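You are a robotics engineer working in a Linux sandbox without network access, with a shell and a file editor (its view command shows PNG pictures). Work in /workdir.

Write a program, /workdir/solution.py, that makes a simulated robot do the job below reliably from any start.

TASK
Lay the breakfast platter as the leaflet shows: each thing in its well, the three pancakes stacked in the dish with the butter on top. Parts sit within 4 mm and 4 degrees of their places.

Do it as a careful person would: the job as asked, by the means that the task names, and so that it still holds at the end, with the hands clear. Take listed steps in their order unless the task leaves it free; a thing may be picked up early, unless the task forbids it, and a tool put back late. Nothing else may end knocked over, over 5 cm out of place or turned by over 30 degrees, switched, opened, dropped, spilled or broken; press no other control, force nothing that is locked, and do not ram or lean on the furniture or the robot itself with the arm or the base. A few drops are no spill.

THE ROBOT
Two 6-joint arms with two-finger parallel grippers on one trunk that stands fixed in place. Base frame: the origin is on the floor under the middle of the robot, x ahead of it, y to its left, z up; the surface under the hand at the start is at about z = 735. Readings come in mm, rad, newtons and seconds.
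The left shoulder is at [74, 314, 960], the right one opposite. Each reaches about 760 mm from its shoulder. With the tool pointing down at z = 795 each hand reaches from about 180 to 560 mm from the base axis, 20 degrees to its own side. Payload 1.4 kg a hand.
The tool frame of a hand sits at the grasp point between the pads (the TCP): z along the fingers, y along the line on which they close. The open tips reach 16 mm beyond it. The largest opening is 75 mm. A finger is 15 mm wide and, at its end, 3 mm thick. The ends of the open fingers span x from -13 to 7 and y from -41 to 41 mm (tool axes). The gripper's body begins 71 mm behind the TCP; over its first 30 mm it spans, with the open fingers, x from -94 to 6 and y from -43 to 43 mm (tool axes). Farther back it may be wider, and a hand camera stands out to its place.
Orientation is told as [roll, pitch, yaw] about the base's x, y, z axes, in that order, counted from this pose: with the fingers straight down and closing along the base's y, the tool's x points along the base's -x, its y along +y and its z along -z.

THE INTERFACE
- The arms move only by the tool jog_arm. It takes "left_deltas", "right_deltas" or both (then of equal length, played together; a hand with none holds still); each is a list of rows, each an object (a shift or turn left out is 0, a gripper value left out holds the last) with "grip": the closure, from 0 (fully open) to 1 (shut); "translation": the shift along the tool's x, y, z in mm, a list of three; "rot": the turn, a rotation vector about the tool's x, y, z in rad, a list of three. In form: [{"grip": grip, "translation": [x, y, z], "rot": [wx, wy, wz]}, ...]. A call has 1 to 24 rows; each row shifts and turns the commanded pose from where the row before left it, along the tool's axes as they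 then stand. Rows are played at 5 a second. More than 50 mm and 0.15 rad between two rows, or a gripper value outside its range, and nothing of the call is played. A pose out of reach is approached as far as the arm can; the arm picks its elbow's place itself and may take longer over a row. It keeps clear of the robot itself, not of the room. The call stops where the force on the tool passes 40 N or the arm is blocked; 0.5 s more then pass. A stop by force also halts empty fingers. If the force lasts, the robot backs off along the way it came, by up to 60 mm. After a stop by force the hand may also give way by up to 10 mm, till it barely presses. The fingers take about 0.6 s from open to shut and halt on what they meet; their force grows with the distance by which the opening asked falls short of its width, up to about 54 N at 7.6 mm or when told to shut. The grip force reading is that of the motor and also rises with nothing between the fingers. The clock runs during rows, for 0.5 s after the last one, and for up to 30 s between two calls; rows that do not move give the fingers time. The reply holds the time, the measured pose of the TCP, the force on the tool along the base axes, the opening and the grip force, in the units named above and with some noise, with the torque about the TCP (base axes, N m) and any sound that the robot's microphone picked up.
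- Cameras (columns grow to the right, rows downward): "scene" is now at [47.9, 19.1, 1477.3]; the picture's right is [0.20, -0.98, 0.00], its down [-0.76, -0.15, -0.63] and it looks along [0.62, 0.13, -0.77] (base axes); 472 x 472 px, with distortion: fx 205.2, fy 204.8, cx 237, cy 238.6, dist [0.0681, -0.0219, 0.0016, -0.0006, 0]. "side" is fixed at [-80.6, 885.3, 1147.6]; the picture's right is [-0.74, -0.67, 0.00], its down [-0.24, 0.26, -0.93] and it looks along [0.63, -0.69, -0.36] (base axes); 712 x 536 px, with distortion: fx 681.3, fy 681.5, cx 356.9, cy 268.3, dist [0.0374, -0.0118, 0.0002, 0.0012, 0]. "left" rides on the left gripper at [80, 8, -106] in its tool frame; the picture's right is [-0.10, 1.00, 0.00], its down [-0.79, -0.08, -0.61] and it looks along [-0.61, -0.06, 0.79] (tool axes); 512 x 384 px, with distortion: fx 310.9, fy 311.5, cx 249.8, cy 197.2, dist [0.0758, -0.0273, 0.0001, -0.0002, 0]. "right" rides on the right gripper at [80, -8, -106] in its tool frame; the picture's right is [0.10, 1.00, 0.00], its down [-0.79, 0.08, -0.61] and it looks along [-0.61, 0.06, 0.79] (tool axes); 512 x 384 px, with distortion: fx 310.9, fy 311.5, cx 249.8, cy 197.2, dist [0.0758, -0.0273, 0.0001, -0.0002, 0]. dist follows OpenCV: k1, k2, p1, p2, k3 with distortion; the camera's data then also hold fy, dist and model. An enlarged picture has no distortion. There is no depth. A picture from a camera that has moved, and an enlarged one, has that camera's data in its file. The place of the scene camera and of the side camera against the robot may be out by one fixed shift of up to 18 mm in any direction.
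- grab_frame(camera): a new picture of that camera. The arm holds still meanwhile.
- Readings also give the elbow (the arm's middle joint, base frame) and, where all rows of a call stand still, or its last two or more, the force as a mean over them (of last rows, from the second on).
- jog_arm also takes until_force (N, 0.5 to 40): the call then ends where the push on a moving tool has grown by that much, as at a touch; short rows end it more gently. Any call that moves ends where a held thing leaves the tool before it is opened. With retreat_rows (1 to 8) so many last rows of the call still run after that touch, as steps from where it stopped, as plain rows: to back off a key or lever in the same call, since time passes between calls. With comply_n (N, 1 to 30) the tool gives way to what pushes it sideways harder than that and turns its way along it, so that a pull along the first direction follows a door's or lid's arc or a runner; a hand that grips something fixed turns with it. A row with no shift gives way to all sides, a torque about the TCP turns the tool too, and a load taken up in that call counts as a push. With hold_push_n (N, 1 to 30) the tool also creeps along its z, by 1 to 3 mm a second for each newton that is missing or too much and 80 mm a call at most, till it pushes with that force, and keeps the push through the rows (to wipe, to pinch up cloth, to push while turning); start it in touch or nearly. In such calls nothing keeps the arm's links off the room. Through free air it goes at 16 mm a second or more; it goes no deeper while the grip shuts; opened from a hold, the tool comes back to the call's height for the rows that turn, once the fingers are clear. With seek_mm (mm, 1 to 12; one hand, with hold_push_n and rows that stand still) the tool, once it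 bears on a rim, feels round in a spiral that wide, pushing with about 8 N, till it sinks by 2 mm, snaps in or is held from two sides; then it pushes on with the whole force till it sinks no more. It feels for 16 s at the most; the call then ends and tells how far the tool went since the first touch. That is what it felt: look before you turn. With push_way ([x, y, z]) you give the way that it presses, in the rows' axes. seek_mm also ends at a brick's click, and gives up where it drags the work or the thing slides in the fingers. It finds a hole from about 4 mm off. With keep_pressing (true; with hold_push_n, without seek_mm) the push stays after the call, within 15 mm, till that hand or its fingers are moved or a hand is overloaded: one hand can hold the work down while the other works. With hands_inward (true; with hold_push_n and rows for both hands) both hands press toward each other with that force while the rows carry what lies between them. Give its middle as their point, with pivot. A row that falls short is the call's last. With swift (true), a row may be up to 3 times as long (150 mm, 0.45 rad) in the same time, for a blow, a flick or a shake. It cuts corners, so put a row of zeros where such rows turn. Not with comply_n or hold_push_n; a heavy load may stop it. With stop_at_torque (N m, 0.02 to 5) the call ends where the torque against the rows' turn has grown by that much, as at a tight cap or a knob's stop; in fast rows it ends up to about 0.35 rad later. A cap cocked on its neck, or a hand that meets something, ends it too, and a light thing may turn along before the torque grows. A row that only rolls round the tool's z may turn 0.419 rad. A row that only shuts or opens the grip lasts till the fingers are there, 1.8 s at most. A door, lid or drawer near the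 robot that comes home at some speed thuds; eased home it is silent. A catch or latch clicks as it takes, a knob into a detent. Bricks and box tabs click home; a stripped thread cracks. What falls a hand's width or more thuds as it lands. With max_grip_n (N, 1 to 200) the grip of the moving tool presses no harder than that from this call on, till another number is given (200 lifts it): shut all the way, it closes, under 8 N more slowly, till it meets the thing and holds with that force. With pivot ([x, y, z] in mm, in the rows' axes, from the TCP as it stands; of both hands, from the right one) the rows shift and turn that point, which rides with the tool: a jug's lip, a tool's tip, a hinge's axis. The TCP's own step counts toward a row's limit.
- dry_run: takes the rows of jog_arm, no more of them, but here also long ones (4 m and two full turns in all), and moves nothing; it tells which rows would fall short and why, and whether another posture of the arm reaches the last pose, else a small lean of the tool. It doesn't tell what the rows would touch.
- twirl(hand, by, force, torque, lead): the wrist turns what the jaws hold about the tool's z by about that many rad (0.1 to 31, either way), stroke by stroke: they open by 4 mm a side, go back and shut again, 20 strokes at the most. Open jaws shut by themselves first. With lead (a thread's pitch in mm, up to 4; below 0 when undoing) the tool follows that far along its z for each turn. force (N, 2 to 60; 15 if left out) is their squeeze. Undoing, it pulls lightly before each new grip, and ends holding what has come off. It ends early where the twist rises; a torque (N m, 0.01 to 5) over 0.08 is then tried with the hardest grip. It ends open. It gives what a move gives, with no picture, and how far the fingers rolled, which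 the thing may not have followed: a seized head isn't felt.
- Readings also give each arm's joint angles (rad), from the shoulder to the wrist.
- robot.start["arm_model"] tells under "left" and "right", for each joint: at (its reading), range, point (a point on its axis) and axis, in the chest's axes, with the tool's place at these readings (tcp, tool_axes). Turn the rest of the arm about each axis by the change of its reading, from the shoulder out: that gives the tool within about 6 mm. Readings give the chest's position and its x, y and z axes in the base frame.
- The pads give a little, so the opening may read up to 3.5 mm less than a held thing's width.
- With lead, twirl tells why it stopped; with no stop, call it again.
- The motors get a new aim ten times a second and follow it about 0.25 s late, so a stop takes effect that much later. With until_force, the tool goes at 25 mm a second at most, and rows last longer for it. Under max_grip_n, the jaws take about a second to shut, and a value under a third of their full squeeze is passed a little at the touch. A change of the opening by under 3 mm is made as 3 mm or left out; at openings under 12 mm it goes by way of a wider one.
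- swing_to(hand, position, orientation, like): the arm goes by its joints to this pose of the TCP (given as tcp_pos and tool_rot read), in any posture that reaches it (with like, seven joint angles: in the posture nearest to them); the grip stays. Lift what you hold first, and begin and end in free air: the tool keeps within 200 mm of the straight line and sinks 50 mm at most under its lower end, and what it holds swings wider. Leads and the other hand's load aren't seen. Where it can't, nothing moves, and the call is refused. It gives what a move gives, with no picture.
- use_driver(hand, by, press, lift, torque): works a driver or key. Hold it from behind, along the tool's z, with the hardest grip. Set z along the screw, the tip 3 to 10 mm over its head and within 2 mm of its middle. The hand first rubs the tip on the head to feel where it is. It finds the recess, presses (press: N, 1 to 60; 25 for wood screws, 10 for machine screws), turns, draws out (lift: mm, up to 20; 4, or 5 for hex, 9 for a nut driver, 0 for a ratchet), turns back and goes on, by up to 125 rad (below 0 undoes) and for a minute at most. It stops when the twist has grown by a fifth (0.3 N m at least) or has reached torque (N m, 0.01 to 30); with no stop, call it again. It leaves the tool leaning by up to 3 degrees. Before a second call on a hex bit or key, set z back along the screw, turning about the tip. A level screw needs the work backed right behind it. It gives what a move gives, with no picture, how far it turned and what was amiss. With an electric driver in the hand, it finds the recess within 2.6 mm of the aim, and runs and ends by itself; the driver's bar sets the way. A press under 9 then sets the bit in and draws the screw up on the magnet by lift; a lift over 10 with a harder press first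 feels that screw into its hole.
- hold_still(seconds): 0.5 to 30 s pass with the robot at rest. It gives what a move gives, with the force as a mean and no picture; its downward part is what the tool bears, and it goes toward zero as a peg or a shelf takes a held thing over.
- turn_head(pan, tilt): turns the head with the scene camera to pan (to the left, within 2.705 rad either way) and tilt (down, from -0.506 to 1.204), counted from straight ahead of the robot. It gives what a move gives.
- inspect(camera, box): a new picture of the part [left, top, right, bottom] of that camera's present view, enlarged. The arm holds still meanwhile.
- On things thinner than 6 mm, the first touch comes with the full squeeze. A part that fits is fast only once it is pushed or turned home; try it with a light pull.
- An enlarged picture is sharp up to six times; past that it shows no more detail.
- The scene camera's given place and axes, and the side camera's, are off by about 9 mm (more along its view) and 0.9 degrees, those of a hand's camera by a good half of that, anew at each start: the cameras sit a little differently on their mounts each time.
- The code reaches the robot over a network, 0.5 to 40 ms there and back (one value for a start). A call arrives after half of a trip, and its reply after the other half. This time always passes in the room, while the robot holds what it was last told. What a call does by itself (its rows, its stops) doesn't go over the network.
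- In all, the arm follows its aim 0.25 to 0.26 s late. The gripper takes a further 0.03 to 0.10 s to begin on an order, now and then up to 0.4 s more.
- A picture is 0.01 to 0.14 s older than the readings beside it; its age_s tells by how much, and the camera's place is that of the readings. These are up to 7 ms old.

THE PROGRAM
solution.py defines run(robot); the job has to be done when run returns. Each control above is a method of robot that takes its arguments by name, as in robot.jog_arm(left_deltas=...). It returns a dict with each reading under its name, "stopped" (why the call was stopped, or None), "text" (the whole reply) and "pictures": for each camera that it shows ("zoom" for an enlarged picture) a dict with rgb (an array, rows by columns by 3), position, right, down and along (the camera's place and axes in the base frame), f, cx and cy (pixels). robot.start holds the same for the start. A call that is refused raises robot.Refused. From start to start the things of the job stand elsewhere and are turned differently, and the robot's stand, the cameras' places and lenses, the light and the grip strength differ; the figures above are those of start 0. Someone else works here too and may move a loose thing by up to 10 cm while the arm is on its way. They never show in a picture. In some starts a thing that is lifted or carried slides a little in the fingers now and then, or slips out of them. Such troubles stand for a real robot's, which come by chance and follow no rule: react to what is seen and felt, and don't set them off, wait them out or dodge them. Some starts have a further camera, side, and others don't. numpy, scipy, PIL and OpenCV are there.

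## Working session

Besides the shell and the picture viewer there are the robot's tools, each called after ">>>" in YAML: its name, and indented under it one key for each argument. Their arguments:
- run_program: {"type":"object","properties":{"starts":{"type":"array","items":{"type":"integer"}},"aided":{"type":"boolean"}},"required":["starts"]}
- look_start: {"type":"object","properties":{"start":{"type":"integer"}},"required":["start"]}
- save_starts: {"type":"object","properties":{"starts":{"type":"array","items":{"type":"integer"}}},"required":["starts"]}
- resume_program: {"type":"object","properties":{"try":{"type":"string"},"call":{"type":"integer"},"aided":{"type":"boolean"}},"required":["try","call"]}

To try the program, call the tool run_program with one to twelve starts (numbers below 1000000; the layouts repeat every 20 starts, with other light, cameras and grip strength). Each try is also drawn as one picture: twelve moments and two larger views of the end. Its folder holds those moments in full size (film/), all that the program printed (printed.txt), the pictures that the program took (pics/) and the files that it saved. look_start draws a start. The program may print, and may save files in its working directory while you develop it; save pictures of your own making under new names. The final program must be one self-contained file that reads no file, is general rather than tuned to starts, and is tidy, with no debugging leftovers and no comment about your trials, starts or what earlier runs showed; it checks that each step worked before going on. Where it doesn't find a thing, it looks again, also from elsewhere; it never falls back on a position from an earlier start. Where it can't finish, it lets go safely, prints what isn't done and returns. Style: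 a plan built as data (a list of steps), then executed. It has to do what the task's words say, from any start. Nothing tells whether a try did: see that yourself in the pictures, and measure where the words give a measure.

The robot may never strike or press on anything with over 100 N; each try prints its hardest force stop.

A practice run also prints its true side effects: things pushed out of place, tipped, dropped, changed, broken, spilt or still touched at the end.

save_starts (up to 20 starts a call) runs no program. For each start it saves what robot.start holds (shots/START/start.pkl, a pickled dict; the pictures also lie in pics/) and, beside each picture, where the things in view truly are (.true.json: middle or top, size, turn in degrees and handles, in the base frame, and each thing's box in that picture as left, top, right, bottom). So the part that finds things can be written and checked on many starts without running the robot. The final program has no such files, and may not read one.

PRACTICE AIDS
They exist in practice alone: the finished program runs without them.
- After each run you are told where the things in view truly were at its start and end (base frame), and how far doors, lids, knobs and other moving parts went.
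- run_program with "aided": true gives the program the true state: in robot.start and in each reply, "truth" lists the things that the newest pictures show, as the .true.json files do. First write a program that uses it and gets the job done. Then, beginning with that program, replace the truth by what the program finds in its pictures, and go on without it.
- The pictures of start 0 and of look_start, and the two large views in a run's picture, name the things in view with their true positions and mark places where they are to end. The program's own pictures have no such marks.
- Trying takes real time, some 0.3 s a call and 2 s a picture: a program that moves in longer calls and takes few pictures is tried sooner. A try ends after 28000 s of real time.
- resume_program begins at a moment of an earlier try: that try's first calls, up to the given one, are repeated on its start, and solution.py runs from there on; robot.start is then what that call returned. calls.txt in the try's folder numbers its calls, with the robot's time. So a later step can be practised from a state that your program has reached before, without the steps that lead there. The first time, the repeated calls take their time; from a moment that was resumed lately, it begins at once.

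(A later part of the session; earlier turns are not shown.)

```bash
cd /workdir && cat dev/src/k_plan.py dev/src/l_job.py | tail -n +331
```

```text
    def place_of(self, step):
        return self.world.platter @ step.seat

    def goal(self, step):
        """Where to let go: what goes into or onto another thing follows that thing's small offset."""
        T, below = shifted(self.place_of(step), step.let_go * UP), self.below(step)
        if below is not None:
            share = .5 if step.well == 'dish' else 1.
            T = shifted(T, share * (below.thing.pose - self.place_of(below))[:3, 3] * (1, 1, 0))
        return T

    def error(self, step):
        """How far a step's thing is from its place: a shift in mm and a turn in degrees."""
        T, place = step.thing.pose, self.place_of(step)
        if step.kind in ('napkin', 'pancake'):
            angle = np.arccos(min(abs(T[:3, 2] @ place[:3, 2]), 1))
        else:
            angle = angle_between(T, place @ symmetries(step.kind, 360)).min()
        return (T - place)[:3, 3], angle / DEG

    def done(self, step):
        if step.thing is None or step.thing.pose is None or step.thing.hidden:
            return False
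        shift, angle = self.error(step)
        return max(np.linalg.norm(shift), angle) < step.leeway

    def hover(self, arm, T, room, least, opening):
        """A pose above T at which the hand is clear of everything."""
        for height in range(least, 200, 10):
            above = within_reach(arm.model, shifted(T, height * way_out(T)))
            if room.hand_gap(arm.hand, posture(arm.model, above)[0], above, opening, 6) > 10:
                break
        return above

    def approach(self, thing, step):
        """Plan a move, and look at its thing from over the grasp until the plan stands; None if no move is needed after all."""
        world, ready = self.world, None
        for _ in range(5):
            if thing.kind == 'egg':
                self.study(thing)
            if thing is step.thing and self.done(step):
                return None
            move = plan_move(world, self.models, thing, self.goal(step) if thing is step.thing else None, ready)
            arm, T = self.use(move.hand), thing.pose @ move.grasp
            if ready and ready[0] == move.hand and arm.near(T, .3, 30):
                return move
            room = Room(world)
            arm.travel(self.hover(arm, T, room, 55, FULL_OPENING), room, FULL_OPENING)
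            view, ready = arm.look(), (move.hand, arm.tool)
            if world.on_platter(thing.pose):
                self.anchor(arm, view)
            self.measure(thing, view)
        raise Trouble(f'no steady view of the {thing.kind}')

    def pick(self, thing, move):
        """Close the fingers on a thing and lift it; return the tool's pose at the grasp."""
        world, arm, T = self.world, self.arms[move.hand], thing.pose @ move.grasp
        room, q = Room(world, thing), posture(arm.model, T)[0]
        choices = [(min(move.width + spare, FULL_OPENING), margin) for spare, margin in ((22, 6), (18, 3), (13, 2), (9, 2))]
        opening = next((width for width, margin in choices if room.hand_gap(arm.hand, q, T, width, margin) > .8), move.width + 7)
        if thing.kind in BITES:
            opening = arm.prime(move.width - BITES[thing.kind], opening)
        world.failures.append((arm.hand, T))
        above = self.hover(arm, T, Room(world), 20, opening)
        arm.go_straight(above, closure(opening))
        arm.settle(above, PADS, within(1.5, 5, 2.5), 3)
        arm.go_straight(shifted(T, 2 * way_out(T)))
        miss = arm.settle(T, PADS, within(1, 1, 1.5), 10)
        if np.linalg.norm(miss) > 5:
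            raise Trouble(f'the fingers did not get down around the {thing.kind}')
        if thing.kind in BITES:
            arm.pinch(move.width - BITES[thing.kind], GRASPS[thing.kind].force)
        else:
            arm.shut(GRASPS[thing.kind].force)
        log('pick', thing.kind, move.hand, move.final, 'tilt', np.arccos(-T[2, 2]) / DEG, 'open', opening, 'miss', miss, 'opening', arm.opening, arm.reply[arm.hand + '_finger_force'])
        thing.views, thing.mirages = [], []
        if not -SQUASH.get(thing.kind, min(5.5, .65 * move.width)) < arm.opening - move.width < 6:
            raise Trouble(f'the fingers did not close on the {thing.kind} as expected')
        off, T = inverse(arm.tool) @ T, arm.tool
        arm.load, arm.held = thing, pose(rot_y(turn_of(off)[1]), off[:3, 3] * (1, 0, 1)) @ move.held
        arm.rise(25)
        world.failures.pop()
        return T

    def release_pose(self, arm, target, room, steady):
        """The tool's pose that brings the load to a target, or to just above it.

        The load is turned as suits the arm best, and if `steady`, as little as may be.
        """
        T = target @ symmetries(arm.load.kind, 72) @ inverse(arm.held)
        T = np.concatenate([shifted(T, lift * UP) for lift in (0, 1.5, 3, 5)])
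        cost = strain(arm.model, T, arm.opening, room) + 1.5 * (T[:, 2, 3] - T[0, 2, 3])
        cost += steady * np.minimum(4 * angle_between(arm.tool, T), 2)
        if not np.isfinite(cost).any():
            raise Trouble(f'the {arm.load.kind} cannot be put there the way it is held')
        return T[cost.argmin()]

    def deliver(self, arm, target, step=None):
        """Carry the load to a resting place or to a step's goal, measure how it hangs over that, and set it down."""
        looks, rounds = 0, list(PECKS)
        for _ in range(6 + 2 * len(PECKS)):
            room = Room(self.world, arm.load)
            T = self.release_pose(arm, self.goal(step) if step else target, room, looks > 0)
            depth = max(step.sinks - (T @ arm.held - self.place_of(step))[2, 3], 0) if step else 0
            if not (looks and arm.near(T, .2, 20)):
                arm.travel(shifted(T, (SLIDE + 8) * UP), room)
                looks = 1
            elif looks == 1 and step:
                arm.go_straight(shifted(T, (depth + 7) * UP))
                looks = 2
            elif self.lower(arm, T, depth, rounds.pop(0)) or not rounds:
                return
            else:
                arm.go_straight(shifted(T, (depth + 9) * UP))
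            view = arm.look()
            self.anchor(arm, view)
            self.measure_held(arm, view)
        raise Trouble(f'the {arm.load.kind} does not stay put in the fingers')

    def lower(self, arm, T, depth, pecks):
        """Lower the load until the tool is at T, which takes it `depth` mm into a close fit; tell whether it got past the rim."""
        load = apply(T @ arm.held, arm.load.shape.vertices)
        foot = apply(inverse(T), np.r_[(T @ arm.held)[:2, 3], load[:, 2].min()])
        across = unit(T[:3, 1] * (1, 1, 0))
        leeway = within(.6, 1, .8 if arm.load.shape.radius > 60 else 1.5)
        self.world.failures.append((arm.hand, T))
        if arm.miss(T, foot)[2] < -depth - 14:
            arm.go_straight(shifted(T, (depth + 6) * UP))
        for x, y in pecks:
            aim = shifted(T, x * np.cross(across, UP) + y * across)
            miss = arm.settle(shifted(aim, max(depth - 1, 0) * UP), foot, leeway, 16, hover=(3, 9))
            if np.linalg.norm(miss) > 4:
                raise Trouble(f'the {arm.load.kind} does not get over its place')
            log('above', miss)
            miss = arm.set_down(aim, foot)
            log('down', miss, depth)
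            home = miss[2] > -.6 * depth or depth < 3
            if home:
                break
        self.world.failures.pop()
        return home

    def put(self, move, step, origin, grasp):
        """Set the load down as planned; failing that, back where it came from. Then let go and see where it is."""
        arm, thing = self.arms[move.hand], self.arms[move.hand].load
        for target, goal_of in ((move.target, step if move.final else None), (origin, None)):
            try:
                self.deliver(arm, target, goal_of)
                break
            except Trouble as trouble:
                if arm.load is None:
                    raise
                print(f'{step.kind}: {trouble}')
                self.world.failures.append((arm.hand, grasp))
                arm.rise(20)
        else:
            arm.travel(shifted(grasp, 25 * UP), Room(self.world, thing))
            arm.go_straight(grasp)
        self.let_go(arm)
        view = arm.look()
        self.anchor(arm, view)
        self.measure(thing, view)
        if move.final:
            step.leeway = min(step.leeway + .3, MOST_LEEWAY)
            self.study(thing)

    def let_go(self, arm):
        """Open the fingers as far as there is room, and take the hand up and away."""
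        thing, T, width = arm.load, arm.tool, max(arm.opening, GRASPS[arm.load.kind].width.min())
        thing.pose, room = T @ arm.held, Room(self.world, thing)
        spare = next((spare for spare in (16, 12, 8)
                      if room.hand_gap(arm.hand, arm.q, shifted(T, 2 * UP), width + spare, 2) > .8), 6)
        arm.open_to(max(width + spare, 13))
        log('opened', spare, (arm.tool - T)[:3, 3])
        arm.go_straight(self.hover(arm, T, Room(self.world), 70 if thing.shape.radius > 60 else 55, FULL_OPENING))
        arm.open_to(FULL_OPENING)

    def in_the_way(self, step):
        """The topmost thing, if any, that lies on this step's thing or on its place."""
        earlier = [other.thing for other in self.steps[:self.steps.index(step)] if other.well == step.well or self.done(other)]
        thing, found = step.thing, []
        for T, level in ((thing.pose, thing.pose[2, 3]), (self.place_of(step), 0)):
            covered = np.zeros(GRID.shape[0] * GRID.shape[1], bool)
            covered[cells(apply(T, thing.shape.points))] = True
            found += [other for other in self.world.others(thing) if other not in earlier
                      and other.pose[2, 3] > level and covered[cells(other.points())].sum() > 120]
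        return max(found, key=lambda other: other.pose[2, 3], default=None)

    def neighbour(self, thing):
        """The nearest thing, if any, that may keep the hand from a thing and is not in its place yet."""
        placed = [step.thing for step in self.steps if self.done(step)]
        distances = {other: np.linalg.norm((other.pose - thing.pose)[:2, 3]) - other.shape.radius
                     for other in self.world.others(thing) if other not in placed}
        return min((other for other in distances if distances[other] < 100), key=distances.get, default=None)

    def assign(self, step):
        """Give a step the nearest thing of its kind that no earlier step has. A lost one counts as near: it may be in the way."""
        taken, place = [other.thing for other in self.steps[:self.steps.index(step)]], self.place_of(step)
        free = [thing for thing in self.world.things if thing.kind == step.kind and thing not in taken]
        step.thing = min(free, key=lambda thing: 10 if thing.pose is None else np.linalg.norm((thing.pose - place)[:3, 3]))
        step.thing.seat = step.seat

    def next_step(self):
        """The first step that is not done, or no longer, and that can be tried."""
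        for step in self.steps:
            self.assign(step)
            below = self.below(step)
            if self.done(step):
                step.leeway = MOST_LEEWAY
            elif step.tries > 0 and (below is None or self.done(below)):
                return step
        return None

    def work_on(self, step):
        """Search for a step's thing, clear the way for it, or move it toward its place."""
        thing = step.thing
        step.tries -= 1
        try:
            if thing.pose is None:
                self.find(thing)
                return
            thing = self.in_the_way(step) or (step.dead_ends > 1 and self.neighbour(thing)) or thing
            step.dead_ends = min(step.dead_ends, 1) if thing is step.thing else 0
            move = self.approach(thing, step)
            if move is not None:
                origin = thing.pose
                self.put(move, step, origin, self.pick(thing, move))
            log('error', step.kind, *self.error(step))
        except Trouble as trouble:
            print(f'{step.kind}: {trouble}')
            self.recover()
            if isinstance(trouble, Hopeless):
                step.tries, step.dead_ends, step.leeway = step.tries - 2, step.dead_ends + 1, MOST_LEEWAY
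                self.look_again(thing)

    def look_again(self, thing):
        """Measure a thing and what is around it afresh; if no hand's camera gets to see it, it counts as lost."""
        if thing.pose is None:
            return
        thing.views = []
        with suppress(Trouble):
            self.study(thing)
            self.survey()
        if thing.pose is not None and not thing.views:
            thing.lose()

    def recover(self):
        """Free the hands and bring them into open air; a load is first lowered onto what is under it."""
        for arm in self.arms.values():
            if not arm.parked:
                with suppress(Trouble):
                    if arm.load is not None:
                        thing, bottom = arm.load, apply(arm.tool @ arm.held, arm.load.shape.points)
                        arm.go_straight(shifted(arm.tool, -max(Room(self.world, thing).gap(bottom, 0), 0) * UP))
                        thing.pose = arm.tool @ arm.held
                with suppress(Trouble):
                    arm.open_to(min(arm.opening + 14, FULL_OPENING))
                    if arm.tool[2, 3] < PLATTER_TOP + 250:
                        arm.rise(60)

    def lay(self):
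        """Go through the plan, and again if a look at the whole shows that something is amiss."""
        for _ in range(ROUNDS):
            for step in self.steps:
                step.tries = TRIES
            for step in iter(self.next_step, None):
                self.work_on(step)
            with suppress(Trouble):
                self.survey()
            if all(self.done(step) for step in self.steps):
                break

    def finish(self):
        """Take the hands clear, and tell how the job stands."""
        with suppress(self.robot.Refused):
            self.recover()
        for arm in self.arms.values():
            with suppress(Trouble, self.robot.Refused):
                self.park(arm)
        undone = [step.kind for step in self.steps if not self.done(step)]
        print('Not in its place: ' + ', '.join(undone) if undone else 'The platter is laid.')


def run(robot):
    job = Job(robot)
    try:
        job.prepare()
        job.lay()
    except (Trouble, robot.Refused) as trouble:
        print(f'Giving up: {trouble}')
    job.finish()
```

```bash
cd /workdir && cat dev/src/j_arm.py
```

```text
# ---------------------------------------------------------------- moving an arm

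FRICTION = np.array([.007, .0055, .012, .0135, .015, .0145])    # how far a moving joint trails its aim,
BURDEN = np.array([0, .0024, 0, 0, 0, 0])                       # how much more for each N m that it bears,
TAUT = np.array([.6, 0, 0, .25, .6, .6])                        # and the share of this that takes up its play at rest
RELUCTANCE = np.array([1.5, 1.2, 2., 1., .6, .7])               # against using each joint for a small correction
JOINT_SETS = np.array(list(product((0, 1), repeat=6)))
LIFTER = np.eye(6)[1]                                           # the joint that raises and lowers the whole arm


def reading(reply, hand):
    return pose(Rotation.from_euler('xyz', reply[hand + '_tool_rot']).as_matrix() @ DOWN, reply[hand + '_tcp_pos'])


def within(across, along, degrees):
    """A leeway for a twist: level and vertical shifts in mm, and turns."""
    return np.array([across, across, along] + [degrees * DEG] * 3)


def closure(opening):
    return float(np.clip(1 - opening / FULL_OPENING, 0, 1))


class Arm:
    """One arm. All poses that it takes and gives are true poses in the world's frame."""

    def __init__(self, robot, hand):
        self.robot, self.hand = robot, hand
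        self.command = reading(robot.start, hand)
        self.model = ArmModel(hand, inverse(self.command) @ View(robot.start['pictures'][hand], hand).told)
        self.offset = np.eye(4)         # a correction of the model that holds near the present pose
        self.in_step = True             # whether `command` is known to be the robot's own
        self.parked = False
        self.sag = np.zeros(6)          # how far the joints would rest from their aims if there were no friction
        self.way = np.zeros(6)          # the way in which each joint last moved
        self.load = self.held = None    # the thing in the hand, and its pose in the tool's frame
        self.load_width = 0.
        self.note(robot.start)

    def note(self, reply):
        self.reply, self.opening = reply, reply[self.hand + '_opening']
        self.joints = joints_for(self.hand, reading(reply, self.hand))[0]

    @property
    def aim(self):
        return joints_for(self.hand, self.command)[0]

    @property
    def q(self):
        """The joint readings, less the twist that the motors' effort puts into them."""
        return self.joints + self.model.bend(self.joints, self.aim - self.joints) - self.model.bend(self.joints)

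    @property
    def tool(self):
        return self.offset @ self.model.tool(self.joints, self.aim - self.joints)

    def near(self, T, angle, distance):
        return angle_between(self.tool, T) < angle and np.linalg.norm((T - self.tool)[:2, 3]) < distance

    # -- talking to the robot

    def jog(self, rows, **options):
        """Play rows; tell whether they were all in reach."""
        self.parked = False
        self.note(self.robot.jog_arm(**{self.hand + '_deltas': rows}, **options))
        stopped, text = self.reply['stopped'], self.reply['text']
        if self.load is not None and (self.opening < self.load_width / 2 - 2 or 'left the tool' in text):
            self.load.pose = self.tool @ self.held
            self.load.lose()
            self.load = self.held = None
            stopped = stopped or 'it lost its load'
        if self.reply['stopped'] or 'out of reach' in text:
            self.command, self.in_step = reading(self.reply, self.hand), bool(self.reply['stopped'])
            self.get_in_step()
        if stopped or 'leant on' in text:
            raise Trouble(f'the {self.hand} arm stopped: {stopped or "it touched something"}')
        return 'out of reach' not in text

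    def get_in_step(self):
        """Give the robot a fresh command, as its own is unknown after a row that fell short."""
        if not self.in_step:
            T = forward(self.hand, self.joints + self.sag)
            try:
                self.note(self.robot.swing_to(
                    hand=self.hand, position=T[:3, 3].tolist(), like=self.reply[self.hand + '_joint angles'],
                    orientation=Rotation.from_matrix(T[:3, :3] @ DOWN).as_euler('xyz').tolist()))
                self.command, self.in_step = T, True
            except self.robot.Refused:
                pass

    def play(self, aims, grip=None):
        """Give the motors one aim after another, a row for each unless the step is too long for one."""
        aims, reached = list(aims), True
        while aims:
            rows, waiting = [], len(aims)
            while aims and len(rows) < 24:
                step, change = inverse(self.command) @ forward(self.hand, aims[0]), aims[0] - self.aim
                size = max(np.linalg.norm(step[:3, 3]) / 40, np.linalg.norm(turn_of(step)) / .12, np.abs(change).max() / .2)
                parts = int(size) + 1
                T = forward(self.hand, self.aim + change / parts if parts > 1 else aims.pop(0))
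                step, self.command = inverse(self.command) @ T, T
                rows.append({'translation': step[:3, 3].tolist(), 'rot': turn_of(step).tolist()})
            if grip is not None:
                rows[0]['grip'], grip = grip, None
            reached = self.jog(rows)
            if len(aims) == waiting:
                raise Trouble(f'the {self.hand} arm gets no further')
        return reached

    # -- allowing for friction

    def lead(self, q, way):
        """How far the aims have to lead joints at q to move each one its way, or to leave it be."""
        return self.sag + np.where(way, way, TAUT * self.way) * (FRICTION + BURDEN * np.abs(gravity_torque(self.hand, q)))

    def drive(self, path, ways, grip=None):
        """Move the joints along a path, then ease off until friction holds them; tell whether it was all in reach."""
        aims = [q + self.lead(q, way) for q, way in zip(path, ways)]
        self.way = np.where(ways[-1], ways[-1], self.way)
        reached = self.play(aims + aims[-1:] * 2 + [path[-1] + self.lead(path[-1], np.zeros(6))], grip)
        self.get_in_step()
        return reached

    def learn_sag(self, change):
        self.sag = np.clip(self.sag + change, -.06, .06)

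    def follow(self, legs, pace=30., grip=None):
        """Go along legs of tool poses, at about `pace` mm a row."""
        path, ways = [self.q], [np.zeros(6)]
        for leg in legs:
            q = self.model.readings_for(inverse(self.offset) @ leg)
            length = np.maximum(np.linalg.norm(np.diff(leg[:, :3, 3], axis=0), axis=1), 270 * np.abs(np.diff(q, axis=0)).max(1))
            run = np.r_[0, np.cumsum(length)]
            if run[-1] < 1:
                continue
            at = np.linspace(0, run[-1], int(run[-1] / pace) + 2)
            q = np.stack([np.interp(at, run, column) for column in q.T], 1)
            for here, step in zip(q, np.gradient(q, axis=0)):
                path.append(here)
                ways.append(np.where(np.abs(step) > .0015, np.sign(step), ways[-1]))
        if self.drive(path[1:] or path, ways[1:] or ways, grip):
            self.learn_sag(.6 * (path[-1] - self.q) * np.abs(ways[-1]))

    def travel(self, T, room, opening=None, margin=16):
        """Go to a pose by way of free air, opening the fingers to a given width on the way."""
        self.offset = np.eye(4)
        load = None if self.load is None else apply(self.held, self.load.shape.points[:200])
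        legs = way_over(self.model, room, self.tool, within_reach(self.model, T), max(self.opening, opening or 0), load, margin)
        self.follow(legs, 36 if load is None else 28, None if opening is None else closure(opening))

    def go_straight(self, T, grip=None):
        start = self.tool
        step = twist_between(start, T, start[:3, 3])
        path = np.array([twisted(start, s * step, start[:3, 3]) for s in np.linspace(0, 1, 6)])
        self.follow([within_reach(self.model, path)], 10, grip)

    def rise(self, by):
        self.go_straight(shifted(self.tool, by * way_out(self.tool)))

    def miss(self, T, point):
        return twist_between(self.tool, T, apply(self.tool, point))

    def jacobian(self, point):
        """How each joint moves and turns a point in the tool's frame."""
        tool, pivots, axes = chain(self.hand, self.q)
        return np.c_[np.cross(axes, apply(tool, point) - pivots), axes].T

    def correction(self, T, point, leeway, reluctance):
        """Joint steps toward T. No joint goes just where it is told, so as few are used as will do."""
        J, miss = self.jacobian(point) / leeway[:, None], self.miss(T, point) / leeway
        used = J.T * JOINT_SETS[..., None]
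        steps = np.linalg.solve(used @ used.transpose(0, 2, 1) + 200 * np.eye(6), used @ miss[:, None])[..., 0]
        return steps[(((miss - steps @ J.T) ** 2 + 200 * steps ** 2).sum(1) + JOINT_SETS @ reluctance).argmin()]

    def settle(self, T, point, leeway, tries, hover=None):
        """Edge the tool toward T until a point in the tool's frame is near enough; return what that point still lacks.

        With `hover`, a least and a greatest height, stay that far short of T, so that the lifting joint alone can do the rest.
        """
        for attempt in range(tries + 1):
            step = self.correction(T, point, leeway * (1 + attempt / 14), RELUCTANCE - (3 * LIFTER if hover else 0))
            lack, lift = self.miss(T, point)[:3], self.jacobian(point)[:3, 1]
            if hover:
                lack -= lift * lack[2] / lift[2]
                step[1] = 0 if hover[0] < -lift[2] * step[1] < hover[1] else step[1] + np.mean(hover) / lift[2]
            goal, way = self.q + step, np.sign(step)
            if attempt == tries or not step.any() or not self.drive([goal] * 2, [way] * 2):
                break
            stuck = (goal - self.q) * way > np.abs(step) - .0012
            self.learn_sag(.5 * (goal - self.q) * np.abs(way) + .3 * stuck * (self.lead(goal, way) - self.sag) * np.abs(way))
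        log('settle', attempt, bool(hover), self.miss(T, point)[2])
        return lack

    def set_down(self, T, point):
        """Go the last few mm down to T, pressing gently on whatever comes first; return what the point still lacks."""
        lack = self.miss(T, point)[:3]
        for extra in (1.5, 3.5, 5):
            before, step = lack[2], LIFTER * (lack[2] - extra) / self.jacobian(point)[2, 1]
            self.drive([self.q + share * step for share in (.1, .4, .7, 1)], [LIFTER] * 4)
            lack = self.miss(T, point)[:3]
            if lack[2] > -1.2 or (extra > 1.5 and lack[2] < before + 1):
                break
        return lack

    # -- fingers and camera

    def shut(self, force):
        """Close the fingers until they stand still."""
        self.jog([{'grip': 1.}, {}], max_grip_n=force)
        for _ in range(4):
            before = self.opening
            self.jog([{}])
            if before - self.opening < .6:
                break
        self.load_width = self.opening

    def prime(self, aim, opening):
        """A gentle grip closes in steps: set the fingers near an opening, a whole number of steps from an aim, and return it."""
        opening = aim + GRIP_STEP * round((opening - aim) / GRIP_STEP)
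        self.jog([{'grip': closure(opening)}], max_grip_n=200)
        return opening

    def pinch(self, aim, force):
        """Close on a thing that one step too many would crush: to an aim just within it, and anew if the fingers hardly bear."""
        for attempt in range(10):
            with suppress(Trouble):     # so light a touch may be told as a load that was lost; the fingers' force decides
                self.jog([{'grip': closure(aim)}, {}, {}], max_grip_n=force)
            self.load_width = self.opening
            log('pinch', aim, self.opening, self.reply[self.hand + '_finger_force'])
            if self.reply[self.hand + '_finger_force'] > 1.5:
                return
            aim -= .7 * (attempt > 1)
            self.prime(aim, aim + 3 * GRIP_STEP)
        raise Trouble('the fingers find nothing to hold')

    def open_to(self, width):
        self.load = self.held = None
        self.jog([{'grip': closure(width)}, {}])

    def look(self):
        view = View(self.robot.grab_frame(camera=self.hand)['pictures'][self.hand], self.hand)
        view.pose = self.tool @ self.model.mount()
        view.blockers = [apply(self.tool, hand_triangles(self.opening))]
        view.slack = .3
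        if self.load is not None:
            self.load.pose = self.tool @ self.held
        return view
```

```bash
cd /workdir && cat dev/src/g_world.py
```

```text
# ---------------------------------------------------------------- the table and what lies on it

CELL = 2.
GRID_CENTRE, GRID_HALF = np.array([480., 0.]), np.array([420., 860.])
GRID = np.dstack(np.meshgrid(*(c + np.arange(-h, h + 1, CELL) for c, h in zip(GRID_CENTRE, GRID_HALF)), indexing='ij'))
RING_ON_BOARD = (117, -80, 7)
SLAB_CENTRE = np.array([0., 0., 835.])
ON_SLOT_RIM = [pose(rot_x(side * 15 * DEG), (0, side * 1.3, 2.2)) for side in (-1, 1)]     # a handle with one edge on the rim
SURE, LIKELY, CLEAR, FOUND = .88, .75, .68, .5      # grades of a fit
WOOD_LIKE = ('egg', 'cruet')                        # kinds for which wood and its shadows can pass


def cells(points):
    """Flat indices into a height map."""
    ij = np.clip(((points[..., :2] - GRID[0, 0]) / CELL + .5).astype(np.int32), 0, np.array(GRID.shape[:2], np.int32) - 1)
    return ij[..., 0] * GRID.shape[1] + ij[..., 1]


def disc(radius):
    n = int(round(radius / CELL))
    return (np.hypot(*np.mgrid[-n:n + 1, -n:n + 1]) <= n + .3).astype(np.uint8)


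def grid_in(T):
    return (GRID - T[:2, 3]) @ rot_z(heading(T))[:2, :2]


def beyond_rectangle(points, half, corner):
    """How far points lie outside a rectangle with round corners; negative inside."""
    over = np.abs(points) - half + corner
    return np.linalg.norm(np.maximum(over, 0), axis=-1) + np.minimum(over.max(-1), 0) - corner


def raise_to(heights, points):
    np.maximum.at(heights.reshape(-1), cells(points), points[:, 2])


def likeness(tone, colour):
    """How well tones, taken against the wood's, agree with a colour: 0 to 1."""
    mean, spread = np.array(COLOURS[colour], np.float32)
    return 1 / (1 + (((tone - mean) / spread) ** 2).sum(-1) / 6) ** 3


def wood_tone(view, platter):
    uv = view.project(apply(platter, np.insert(np.mgrid[-100:101:8., -165:166:8.].reshape(2, -1).T, 2, 0, axis=1)))
    tone = sample(view.tone, uv)
    return np.median(tone[view.contains(uv) & wooden(tone)], 0)


def hold_level(T, goal):
    """Equations that let T slide and spin, but keep the height and the lean of a goal."""
    weights = np.array([.1, .1, 2, 2 / DEG, 2 / DEG, .2 / DEG])
    return np.diag(weights), weights * twist_between(T, goal, T[:3, 3])


def usual_way_up(kind, T):
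    """Of the poses that look the same, the one that is most like the thing's pose on the platter."""
    if kind == 'napkin':
        turns = [flip @ rot_z(a) for flip in (np.eye(3), rot_x(np.pi)) for a in around(360)]
        return T @ pose(max(turns, key=lambda R: (T[0, :3] @ R[:, 2]) - T[2, :3] @ R[:, 0]))
    return T @ pose(rot_x(np.pi)) if kind in ('pancake', 'butter') and T[2, 2] < 0 else T


def edge_directions(tone, noise):
    """The direction of the tone's slope in each pixel as a vector at twice its angle, of length up to 1 on a clear edge."""
    aa = ab = bb = 0
    for channel, weight in enumerate(CONTRAST):
        a, b = np.gradient(tone[..., channel] * weight)
        aa, ab, bb = aa + a * a, ab + a * b, bb + b * b
    return np.dstack([aa - bb, 2 * ab]) / (aa + bb + noise)[..., None]


def roundness(view, centres, radius):
    """How much of the outline of a ball at each of these centres shows in the picture."""
    scale = float(1 / np.median(view.mm_per_pixel(centres))) if len(centres) else 1.
    doubled = edge_directions(view.tone, .0008 / scale ** 2)
    doubled = cv2.GaussianBlur(doubled * (cv2.dilate(view.taken, disc(4)) == 0)[..., None], (0, 0), 2 * scale)
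    way = unit(centres - view.pose[:3, 3])
    first = unit(np.cross(way, (0, 1, 0)))
    a = around(24)[:, None]
    uv = view.project(centres[:, None] + radius * (np.cos(a) * first[:, None] + np.sin(a) * np.cross(way, first)[:, None]))
    out = unit(uv - uv.mean(1, keepdims=True))
    weights = np.stack([out[..., 1] ** 2 - out[..., 0] ** 2, 2 * out[..., 0] * out[..., 1]], -1)
    parts = [(sample(doubled, uv[i:i + 30000]) * weights[i:i + 30000]).sum(-1).mean(1) for i in range(0, len(uv), 30000)]
    return np.maximum(np.concatenate(parts + [[]]), 0)


@dataclass(eq=False)
class Thing:
    kind: str
    pose: np.ndarray = None     # None while it is lost
    seat: np.ndarray = None     # its place in the platter's frame
    views: list = field(default_factory=list)       # pictures of it where it now lies
    hidden: bool = False        # whether it is only presumed to lie under another thing
    last_seen: np.ndarray = None
    mirages: list = field(default_factory=list)     # where the head's camera has seemed to show it since it was last held

    @property
    def shape(self):
        return SHAPES[self.kind]

    def lose(self):
        self.last_seen, self.pose, self.views, self.hidden = self.pose[:3, 3], None, [], False

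    def triangles(self):
        return apply(self.pose, self.shape.vertices)[self.shape.faces]

    def points(self):
        return apply(self.pose, np.vstack([self.shape.points, self.shape.vertices]))


class World:
    """Everything seen so far, in a frame in which the platter is level."""

    def __init__(self, platter):
        self.platter, self.boards, self.fixtures, self.things = platter, [], [], []
        self.slab = Thing('slab', pose(p=SLAB_CENTRE))
        self.failures = []                                              # hands and tool poses at which a move went wrong
        self.wood = {}                                                  # the wood's tone in each camera
        self.leaflet = np.zeros(GRID.shape[:2], np.float32)             # heights
        self.clutter = np.zeros(GRID.shape[:2], bool)                   # where something unknown may stand
        self.level()

    def level(self):
        """Rebuild the height map of the table, the boards and the platter."""
        ground = np.full(GRID.shape[:2], TABLE, np.float32)
        for board in self.boards:
            ground[beyond_rectangle(grid_in(board), BOARD_HALF, 15) < 0] = BOARD_TOP
        local = grid_in(self.platter)
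        ground[beyond_rectangle(local, PLATTER_HALF, 20) < 0] = PLATTER_TOP
        for x, y, r in ROUND_WELLS.values():
            ground[np.linalg.norm(local - (x, y), axis=-1) < r] = PLATTER_TOP - WELL_DEPTH
        for x, y, a, b in SLOTS.values():
            ground[(np.abs(local - (x, y)) < (a, b)).all(-1)] = PLATTER_TOP - WELL_DEPTH
        for fixture in self.fixtures:
            raise_to(ground, fixture.points())
        self.ground, self.sunken = ground, (beyond_rectangle(local, PLATTER_HALF, 20) < -3).reshape(-1)
        front = np.mean([board[0, 3] - BOARD_HALF[0] for board in self.boards] or [self.platter[0, 3] - 170])
        self.on_table = (GRID[..., 0] > max(front, 190)).reshape(-1)

    def others(self, thing=None):
        return [other for other in self.things if other is not thing and other.pose is not None]

    def upon(self, thing):
        """The things that lie on a thing."""
        if thing.pose is None:
            return []
        bottom = thing.points()[:, 2].min()
        return [other for other in self.others(thing) if other.points()[:, 2].min() > bottom + 3
                and np.linalg.norm((other.pose - thing.pose)[:2, 3]) < min(.7 * thing.shape.radius, 30)]

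    def beneath_others(self, thing):
        """The poses that a thing would have right under each of the things that lie on it, the lowest first."""
        above = sorted(self.upon(thing), key=lambda other: other.pose[2, 3])
        return [shifted(thing.pose, (other.pose - thing.pose)[:3, 3] * (1, 1, 0)) for other in above]

    def miss(self, thing):
        """A thing that does not show where it was is lost; but a pancake may be hidden under the next one."""
        if any(thing.kind == other.kind for other in self.upon(thing)):
            thing.pose, thing.views, thing.hidden = self.beneath_others(thing)[0], [], True
        else:
            thing.lose()

    def least_grade(self, thing, T):
        """How good a fit from near by has to be to be believed."""
        return CLEAR if thing.kind in WOOD_LIKE or self.clutter.reshape(-1)[cells(T[:3, 3])] else FOUND

    def heights(self, *without):
        heights = self.ground.copy()
        for other in self.others():
            if other not in without:
                raise_to(heights, other.points())
        return cv2.morphologyEx(heights, cv2.MORPH_CLOSE, np.ones((2, 2), np.uint8))

    def hiding(self, eye, centre, radius, without=None):
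        """The triangles of whatever may stand between an eye and a ball."""
        way = unit(centre - eye)
        near = [other for other in self.others(without)
                if np.linalg.norm(np.cross(other.pose[:3, 3] - eye, way)) < radius + other.shape.radius]
        return [other.triangles() for other in near + [self.slab]]

    def tones(self, view, uv=None):
        return (view.tone if uv is None else sample(view.tone, uv)) - self.wood[view.camera]

    def find_boards(self, view):
        tone, covered, _ = plan_view(view, self.tones(view), BOARD_TOP, GRID_CENTRE, GRID_HALF, CELL)
        evidence = (likeness(tone, 'green') - likeness(tone, 'wood')) * covered
        self.boards = []
        for side in (1, -1):
            best, n = (0,), 105
            for yaw in np.arange(-12, 12.1, 1.) * DEG:
                local = np.mgrid[-n:n + 1, -n:n + 1].transpose(1, 2, 0) * CELL @ rot_z(yaw)[:2, :2]
                beyond = (np.abs(local) - BOARD_HALF).max(-1)
                template = (np.clip(-beyond, -1, 1) * (beyond < 16)).astype(np.float32)
                score = cv2.filter2D(evidence, -1, template) * (side * grid_in(self.platter)[..., 1] > 200)
                if score.max() > best[0]:
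                    best = (score.max(), pose(rot_z(yaw), (*GRID.reshape(-1, 2)[score.argmax()], BOARD_TOP)))
            if best[0] > 4000:
                self.boards.append(best[1])
                if side > 0:
                    self.fixtures = [Thing('ring', best[1] @ pose(p=RING_ON_BOARD))]
        self.level()

    def find_leaflet(self, view):
        """The leaflet leans back from its lower edge, which is where paper begins behind the platter."""
        tone, covered, points = plan_view(view, self.tones(view), TABLE, self.platter[:2, 3] + (290, 0), (170, 340), CELL)
        paper = ((tone[..., 1] > -.08) & (tone[..., 2] < -.26) & covered).astype(np.uint8)
        paper = cv2.morphologyEx(paper, cv2.MORPH_OPEN, np.ones((2, 9), np.uint8))
        front = points[paper.argmax(0), np.arange(paper.shape[1]), :2][paper.any(0)]
        best = (60, None)
        for yaw in np.arange(-30, 30.1, .5) * DEG:
            local = front @ rot_z(yaw)[:2, :2]
            agree = np.abs(local[:, :1] - local[:, 0]) < 2.5
            row = agree[agree.sum(1).argmax()] if len(front) else agree
            if row.sum() > best[0]:
                best = (row.sum(), pose(rot_z(yaw), (*front[row].mean(0), TABLE)))
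        edge = best[1] if best[1] is not None else self.platter @ pose(p=(170, 0, 0))
        local = grid_in(edge)
        within = (local[..., 0] > -2) & (np.abs(local[..., 1]) < 240)
        self.leaflet = np.where(within, TABLE + np.minimum(8 + 1.5 * local[..., 0], 270), 0).astype(np.float32)

    def find_clutter(self, view):
        """Mark sharp outlines that belong to nothing known."""
        tone, covered, _ = plan_view(view, self.tones(view), TABLE, GRID_CENTRE, GRID_HALF, CELL)
        steep = np.linalg.norm(np.stack(np.gradient(tone, axis=(0, 1)), -1) * CONTRAST[:, None], axis=-2)
        odd = ((steep * (.6, 1)).max(-1) > .07) | (likeness(tone, 'wood') < .03) | ~covered
        known = (self.ground > TABLE).astype(np.uint8)
        for thing in self.others():
            known.reshape(-1)[cells(view.on_plane(view.project(thing.points()), TABLE))] = 1
        odd &= (cv2.dilate(known, disc(18)) == 0) & (GRID[..., 0] > 260) & (np.abs(grid_in(self.platter)[..., 1]) > 340)
        odd &= cv2.erode(self.on_table.reshape(odd.shape).astype(np.uint8), disc(20)) > 0
        self.clutter = cv2.morphologyEx(odd.astype(np.uint8), cv2.MORPH_CLOSE, disc(16)) > 0

    # -- measuring things

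    def resting(self, thing):
        """A prior that makes a thing touch what is under it, and lie flat where that is flat."""
        heights = self.heights(thing, *self.upon(thing))
        floor, bumps = cv2.erode(heights, disc(4)).reshape(-1), cv2.dilate(heights, disc(2)).reshape(-1)

        def prior(T):
            points = apply(T, thing.shape.points[:1500])
            under = cells(points)
            gap = np.clip(0, (points[:, 2] - bumps[under]).min(), (points[:, 2] - floor[under]).min())
            firm = 1 / (1.2 + (points[:, 2] - floor[under]).min() - (points[:, 2] - bumps[under]).min())
            up = T[2, :3]
            faces = np.vstack([np.eye(3), -np.eye(3)]) if thing.kind in BOXES else np.array([UP, -UP, unit(up * (1, 1, 0))])
            lean = np.cross(T[:3, :3] @ faces[(faces @ up).argmax()], UP)
            flat = bumps[under].max() - floor[under].min() < 1 and np.linalg.norm(lean) < .35
            stiff = 0 if thing.kind == 'egg' else 1 / DEG if flat else .2 / DEG if thing.kind in RIVALS else .04 / DEG
            return np.diag([0, 0, firm, stiff, stiff, 0]), np.r_[0, 0, -gap * firm, stiff * lean]
        return prior

    def near_seat(self, thing, T):
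        return thing.seat is not None and np.linalg.norm((self.platter @ thing.seat - T)[:3, 3]) < 15

    def mark_wells(self, view):
        """Keep the rims of the wells and slots from being taken for the outlines of things."""
        view.taken = np.zeros(view.rgb.shape[:2], np.uint8)
        for rim in RIMS:
            rim = apply(self.platter, rim)
            uv = view.project(rim)
            width = int(2 + 1.2 / view.mm_per_pixel(rim).mean())
            for a, b in zip(uv, np.roll(uv, 1, 0)):
                if view.contains(np.array([a, b]), -60).all():
                    cv2.line(view.taken, *(tuple(int(round(x)) for x in end) for end in (a, b)), 1, width)

    def fit(self, thing, T, views, reaches, prior, shape=None, fussy=1.):
        """Fit a thing's outline, and grade it by outline and colours; `fussy` tells how much the colours count."""
        shape = shape or thing.shape
        hiding = {view: view.blockers + self.hiding(view.pose[:3, 3], T[:3, 3], shape.radius, thing) for view in views}

        def edges_of(T, view, reach):
            points, along, keys, share = outline(shape.rough if shape.rough and reach > 2 else shape, T, view, hiding[view])
            shown = (points[:, 2] > PLATTER_TOP) | ~self.sunken[cells(points)]
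            if len(points):
                shown &= keys.any(1) | (sample(view.taken, view.project(points)) == 0)
            return points[shown], along[shown], keys[shown], share
        fit = fit_edges(T, views, edges_of, reaches, prior)
        points, colours = apply(fit.pose, shape.points[:400]), shape.colours[shape.point_face[:400]]
        grades = []
        for view, match in zip(views, fit.match):
            seen = view.sees(points, hiding[view] + [apply(fit.pose, shape.vertices)[shape.faces]])
            tone = self.tones(view, view.project(points))
            likes = [likeness(tone[seen & (colours == c)], c) for c in set(colours)]
            weights = [min(len(like), 4 if c == 'steel' else 12) for c, like in zip(set(colours), likes)]
            colour = sum(w * like.mean() for w, like in zip(weights, likes) if w) / max(sum(weights), 1)
            fit.colour += colour / len(views)
            grades.append(match * min(1., colour / fussy / (.45 if view.camera == 'scene' else .22)))
        fit.grade = float(np.dot(grades, fit.sight) / max(sum(fit.sight), .3))
        return fit

    def unexplained(self, view, thing):
        """The pixels that may show a thing: the free part of the working area, and the tops that it may lie on."""
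        small = np.dstack(np.meshgrid(*(np.arange(0, n, 4.) for n in view.size)))
        spots = view.on_plane(small, PLATTER_TOP + 5)
        local = np.abs(apply(inverse(self.platter), spots) - (60, 0, 0))
        inside = (local[..., 0] < 270) & (local[..., 1] < 600) & (self.leaflet.reshape(-1)[cells(spots)] < TABLE + 60)
        inside[inside] = view.sees(spots[inside], view.blockers + [self.slab.triangles()])
        free = np.ones(view.rgb.shape[:2], np.uint8)
        for other in sorted(self.others(thing), key=lambda other: other.pose[2, 3]):
            corners = apply(other.pose, other.shape.vertices)
            uv = view.project(corners).astype(np.int32)
            if view.contains(uv).any():
                cv2.fillConvexPoly(free, cv2.convexHull(uv), 0)
                if thing.kind in BEARS.get(other.kind, ()):
                    cv2.fillConvexPoly(free, cv2.convexHull(uv[corners[:, 2] > corners[:, 2].max() - 1.5]), 1)
        return free * cv2.resize(inside.astype(np.uint8), tuple(view.size), interpolation=cv2.INTER_NEAREST)

    def candidates(self, thing, view, near=None, count=7):
        """Spots on the table, or on what stands there, where the picture suggests this thing."""
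        tone, colour, half = self.tones(view), LOOKS[thing.kind][0], min(thing.shape.height / 2, 20)
        like = likeness(tone, colour)
        if colour != 'shell':
            like /= like + likeness(tone, 'wood') + likeness(tone, 'green') + .1
        like *= self.unexplained(view, thing)
        score, covered, points = plan_view(view, like, BOARD_TOP + half, GRID_CENTRE, GRID_HALF, 2 * CELL)
        blur = {'dish': 28, 'lid': 4, 'butter': 6, 'fork': 8, 'spoon': 8}.get(thing.kind, 11)
        score = cv2.GaussianBlur(score * covered, (0, 0), blur / (2 * CELL))
        if near is not None:
            score *= np.linalg.norm(points[..., :2] - near[:2], axis=-1) < 160
        if thing.kind == 'egg':
            score[score < .12] = 0
            score[score > 0] = score[score > 0] ** .5 * roundness(view, points[score > 0], 23)
        peaks = np.flatnonzero((score == cv2.dilate(score, disc(8))) & (score > .2 * score.max()) & (score > .02))
        spots = points.reshape(-1, 1, 3)[peaks[np.argsort(-score.reshape(-1)[peaks])[:count]]]
        rays = spots + np.linspace(90, 0, 46)[:, None] * (view.pose[:3, 3] - spots) / (view.pose[2, 3] - spots[..., 2:])
        landed = rays[..., 2] < np.maximum(self.floor(thing)[cells(rays)], BOARD_TOP) + half + 1
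        return list(rays[np.arange(len(rays)), landed.argmax(1)])

    def floor(self, thing):
        """The heights of what is broad enough to bear a thing."""
        return cv2.erode(self.heights(thing, *self.upon(thing)), disc(6)).reshape(-1)

    def guesses(self, thing, view, spot, attitudes, count=3):
        """The poses near a spot at which the thing's colours and outline roughly agree with the picture."""
        shape, eye, floor = thing.shape, view.pose[:3, 3], self.floor(thing)
        frame = aligning(UP, unit(spot - eye))
        play, distance = int(6 + shape.radius / 4) * 2, np.linalg.norm(spot - eye)
        n = int(shape.radius * 1.6 + play)
        patch = spot + np.insert(np.mgrid[-n:n + 1, -n:n + 1].transpose(1, 2, 0), 2, 0, axis=-1) @ frame.T
        tone = self.tones(view, view.project(patch))
        doubled = cv2.GaussianBlur(edge_directions(tone, .002), (0, 0), 1.5).reshape(-1, 2)
        names = sorted(set(shape.colours))
        likes = np.array([cv2.GaussianBlur(likeness(tone, c), (0, 0), 1).ravel() for c in names])
        steps = np.mgrid[-play:play + 1:2, -play:play + 1:2].reshape(2, -1).T
        own, colours = shape.points[:260], shape.colours[shape.point_face[:260]]

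        def to_patch(points):
            d = (points - eye) @ frame
            return d[:, :2] / d[:, 2:] * distance

        def indices(points):
            ij = np.clip(np.round(to_patch(points)).astype(int) + n + steps[:, None], 0, 2 * n)
            return ij[..., 0] * (2 * n + 1) + ij[..., 1]

        def settle(T, through):
            """T slid along a camera ray until it rests."""
            for _ in range(2):
                points = apply(T, own)
                T = shifted(T, -through / through[2] * (points[:, 2] - floor[cells(points)]).min())
            return T

        found = []
        for R in attitudes:
            key = own[(colours == LOOKS[thing.kind][0]) & (shape.normals[shape.point_face[:260]] @ R.T @ frame[:, 2] < 0)]
            T = settle(pose(R, spot - R @ (key.mean(0) if len(key) else np.zeros(3))), frame[:, 2])
            seen = view.sees(apply(T, own), [apply(T, shape.vertices)[shape.faces]])
            points, along = outline(shape, T, view, count=70)[:2]
            if seen.sum() < 10 or len(points) < 10:
                continue
            angle = 2 * np.arctan2(*(to_patch(points + along) - to_patch(points)).T[::-1])
            edge = -(doubled[indices(points)] * np.c_[np.cos(angle), np.sin(angle)]).sum(-1).mean(1)
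            score = 2 * edge + likes[np.searchsorted(names, colours[seen]), indices(apply(T, own[seen]))].mean(1)
            step = frame[:, :2] @ steps[score.argmax()] * np.linalg.norm(T[:3, 3] - eye) / distance
            found.append((score.max(), settle(shifted(T, step), frame[:, 2])))
        return [T for _, T in sorted(found, key=lambda pair: -pair[0])[:count]]

    def possible(self, thing, fit, view):
        """Whether a fit can be believed: enough in sight, not within the leaflet, nor where the head was misled before."""
        T = fit.pose
        points = apply(T, thing.shape.points[:200])
        under = cells(points)
        in_leaflet = (self.leaflet.reshape(-1)[under] > points[:, 2] + 10) & (self.ground.reshape(-1)[under] == TABLE)
        mirage = view.camera == 'scene' and any(np.linalg.norm(place - T[:3, 3]) < 11 for place in thing.mirages)
        return fit.sight[0] > .45 and in_leaflet.mean() < .3 and not mirage

    def is_rival(self, thing, fit, view):
        """Whether what was taken for the fork is rather the spoon, or the other way round."""
        if thing.kind not in RIVALS:
            return False
        eye, rival = view.pose[:3, 3], RIVALS[thing.kind]
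        way = unit(apply(fit.pose, HANDLE_MIDDLE) - eye)
        if any(np.linalg.norm(np.cross(apply(other.pose, HANDLE_MIDDLE) - eye, way)) < 11
               for other in self.others() if other.kind == rival):
            return True
        return any(self.fit(thing, T, [view], (3, 2, 1.5, 1), self.resting(thing), SHAPES[rival]).match[0] > fit.match[0]
                   for T in (fit.pose, pose(rot_z(heading(fit.pose)), fit.pose[:3, 3])))

    def search(self, thing, view, near=None):
        """The best fit of a lost thing anywhere in a picture, or near a point; None if there is none."""
        best, merit, prior, reaches = None, -np.inf, self.resting(thing), (4, 3, 2, 1.5, 1)
        spots = [(spot, 0) for spot in self.candidates(thing, view, near)]
        if near is not None:
            spots.append((near, 0))
        elif thing.seat is not None and view.camera == 'scene':
            spots.append(((self.platter @ thing.seat)[:3, 3], .35))
        for attitudes, handicap in zip(LOOKS[thing.kind][1:], (0, .2)):
            for spot, doubt in spots:
                for T in self.guesses(thing, view, spot, attitudes):
                    fit = self.fit(thing, T, [view], reaches, prior)
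                    worth = fit.merit * min(fit.sight[0] / .7, 1) - handicap - doubt
                    if worth > merit and self.possible(thing, fit, view) and not self.is_rival(thing, fit, view):
                        best, merit = fit, worth
                if best and best.grade > SURE:
                    break
            if best and best.grade > LIKELY:
                break
        return best

    def locate(self, thing, view):
        """The best fit where a thing is thought to be; failing that, leaning there; failing that, nearby."""
        T, prior, reaches = thing.pose, self.resting(thing), (6, 4, 3, 2, 1.5, 1)
        fit = best_of(self.fit(thing, start, [view], reaches, prior, fussy=.4) for start in [T] + self.beneath_others(thing))
        if self.near_seat(thing, T):
            fit = best_of([fit, self.fit_seated(thing, T, [view])])
        if fit.grade < LIKELY:
            foot = T[:3, 3] - thing.shape.height / 2 * UP
            leaning = [twisted(T, np.r_[2 * UP, turn_of(R)], foot) for R in tilts((9, 6))]
            fit = best_of([fit] + [self.fit(thing, T, [view], reaches, prior, fussy=.4) for T in leaning])
        other = self.search(thing, view, T[:3, 3]) if fit.grade < LIKELY else None
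        if other is None or other.grade < CLEAR:
            return fit
        return other if other.merit > fit.merit + min(.1 + np.linalg.norm((other.pose - T)[:3, 3]) / 200, .3) else fit

    def fit_seated(self, thing, T, views, off=np.eye(4)):
        """The best fit of a thing that has the height and the lean of its place, or of a pose that is off by so much."""
        seat, stiff = self.platter @ thing.seat @ off, 0 if thing.kind == 'egg' else 5 / DEG

        def prior(T):
            lean = np.cross(T[:3, :3] @ seat[2, :3], UP)
            return np.diag([0, 0, 2, stiff, stiff, 0]), np.r_[0, 0, 2 * (seat - T)[2, 3], stiff * lean]
        upright = aligning(T[:3, :3] @ seat[2, :3], UP) @ T[:3, :3]
        starts = (pose(upright, seat[:3, 3]), pose(upright if stiff else T[:3, :3], np.r_[T[:2, 3], seat[2, 3]]))
        return best_of(self.fit(thing, start, views, (3, 2, 1.5, 1, 1), prior, fussy=.4) for start in starts)

    def refine(self, thing, T, views):
        """The best fit to several pictures among the poses that look much like T."""
        fit = partial(self.fit, thing, views=views, prior=self.resting(thing), fussy=1. if thing.pose is None else .4)
        if thing.kind == 'cup':
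            body = fit(T, reaches=(5, 3, 2, 1.5), shape=SHAPES['bare cup']).pose
            known = (T if thing.pose is None else thing.pose)[:3, :3]
            starts = [self.turned_to_handle(thing, pose(aligning(known[:, 2], body[:3, 2]) @ known, body[:3, 3]), views)]
        else:
            rough = [fit(T @ pose(R), reaches=(5, 3, 2)) for R in FLAT + LOOKALIKES.get(thing.kind, [])]
            starts = [start.pose for start in sorted(rough, key=lambda fit: -fit.merit)[:3]]
        best = best_of(fit(start, reaches=(2, 1.5, 1, 1)) for start in starts)
        best.pose = usual_way_up(thing.kind, best.pose)
        if not self.near_seat(thing, best.pose):
            return best
        leans = best.pose[2, :3] @ thing.seat[2, :3] < np.cos(6 * DEG)
        options = [(best, .14 if leans or len(views) > 1 else .35), (self.fit_seated(thing, best.pose, views), 0)]
        if thing.kind in RIVALS:
            options += [(self.fit_seated(thing, best.pose, views, off), .04 if len(views) > 1 else .15) for off in ON_SLOT_RIM]
        log('  options', *options)
        return max(options, key=lambda option: option[0].merit - option[1])[0]

    def confirms(self, thing, view):
        """Whether a picture shows a thing just where it is thought to be, or hides that spot."""
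        fit = self.fit(thing, thing.pose, [view], (4, 3, 2, 1.5, 1), lambda T: hold_level(T, thing.pose), fussy=.6)
        change = twist_between(thing.pose, fit.pose, thing.pose[:3, 3])
        log('confirm', thing, fit, change[:3], change[5] / DEG)
        still = np.linalg.norm(change[:3]) < 2.5 and abs(change[5]) < min(3 / thing.shape.radius, 2.5 * DEG)
        return fit.sight[0] < .3 or (fit.grade > .6 and still)

    def turned_to_handle(self, cup, T, views):
        """A cup's pose, turned about its axis until its handle covers most blue beside its body."""
        angles = np.arange(-180, 180, 1.5) * DEG
        turned = T @ pose(rot_z(angles))
        loop = apply(turned, cup.shape.points[np.hypot(*cup.shape.points[:, :2].T) > 31][:60])
        evidence = .05 * np.exp(-(angles / .2) ** 2) * (cup.pose is not None)
        for view in views:
            eye, body = view.pose[:3, 3], apply(T, SHAPES['bare cup'].vertices * 1.04)[SHAPES['bare cup'].faces]
            beside = view.sees(loop, view.blockers + self.hiding(eye, T[:3, 3], cup.shape.radius, cup))
            beside[beside] = unhidden(eye, loop[beside], [body], -100)
            tone = self.tones(view, view.project(loop))
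            blue = likeness(tone, 'blue')
            blue /= blue + sum(likeness(tone, colour) for colour in ('wood', 'green', 'white')) + .01
            evidence += ((blue - .4) * beside).mean(1)
        return turned[cv2.GaussianBlur(evidence, (0, 0), 1).argmax()]

    def move_platter(self, T):
        """Take over a new level pose of the platter; what stands on it goes along."""
        T = pose(rot_z(heading(T)), (*T[:2, 3], PLATTER_TOP))
        for thing in self.others():
            if self.on_platter(thing.pose):
                thing.pose, thing.views = T @ inverse(self.platter) @ thing.pose, []
        self.platter = T
        self.level()

    def on_platter(self, T, margin=0.):
        return beyond_rectangle(apply(inverse(self.platter), T[:3, 3])[:2], PLATTER_HALF, 20) < margin
```

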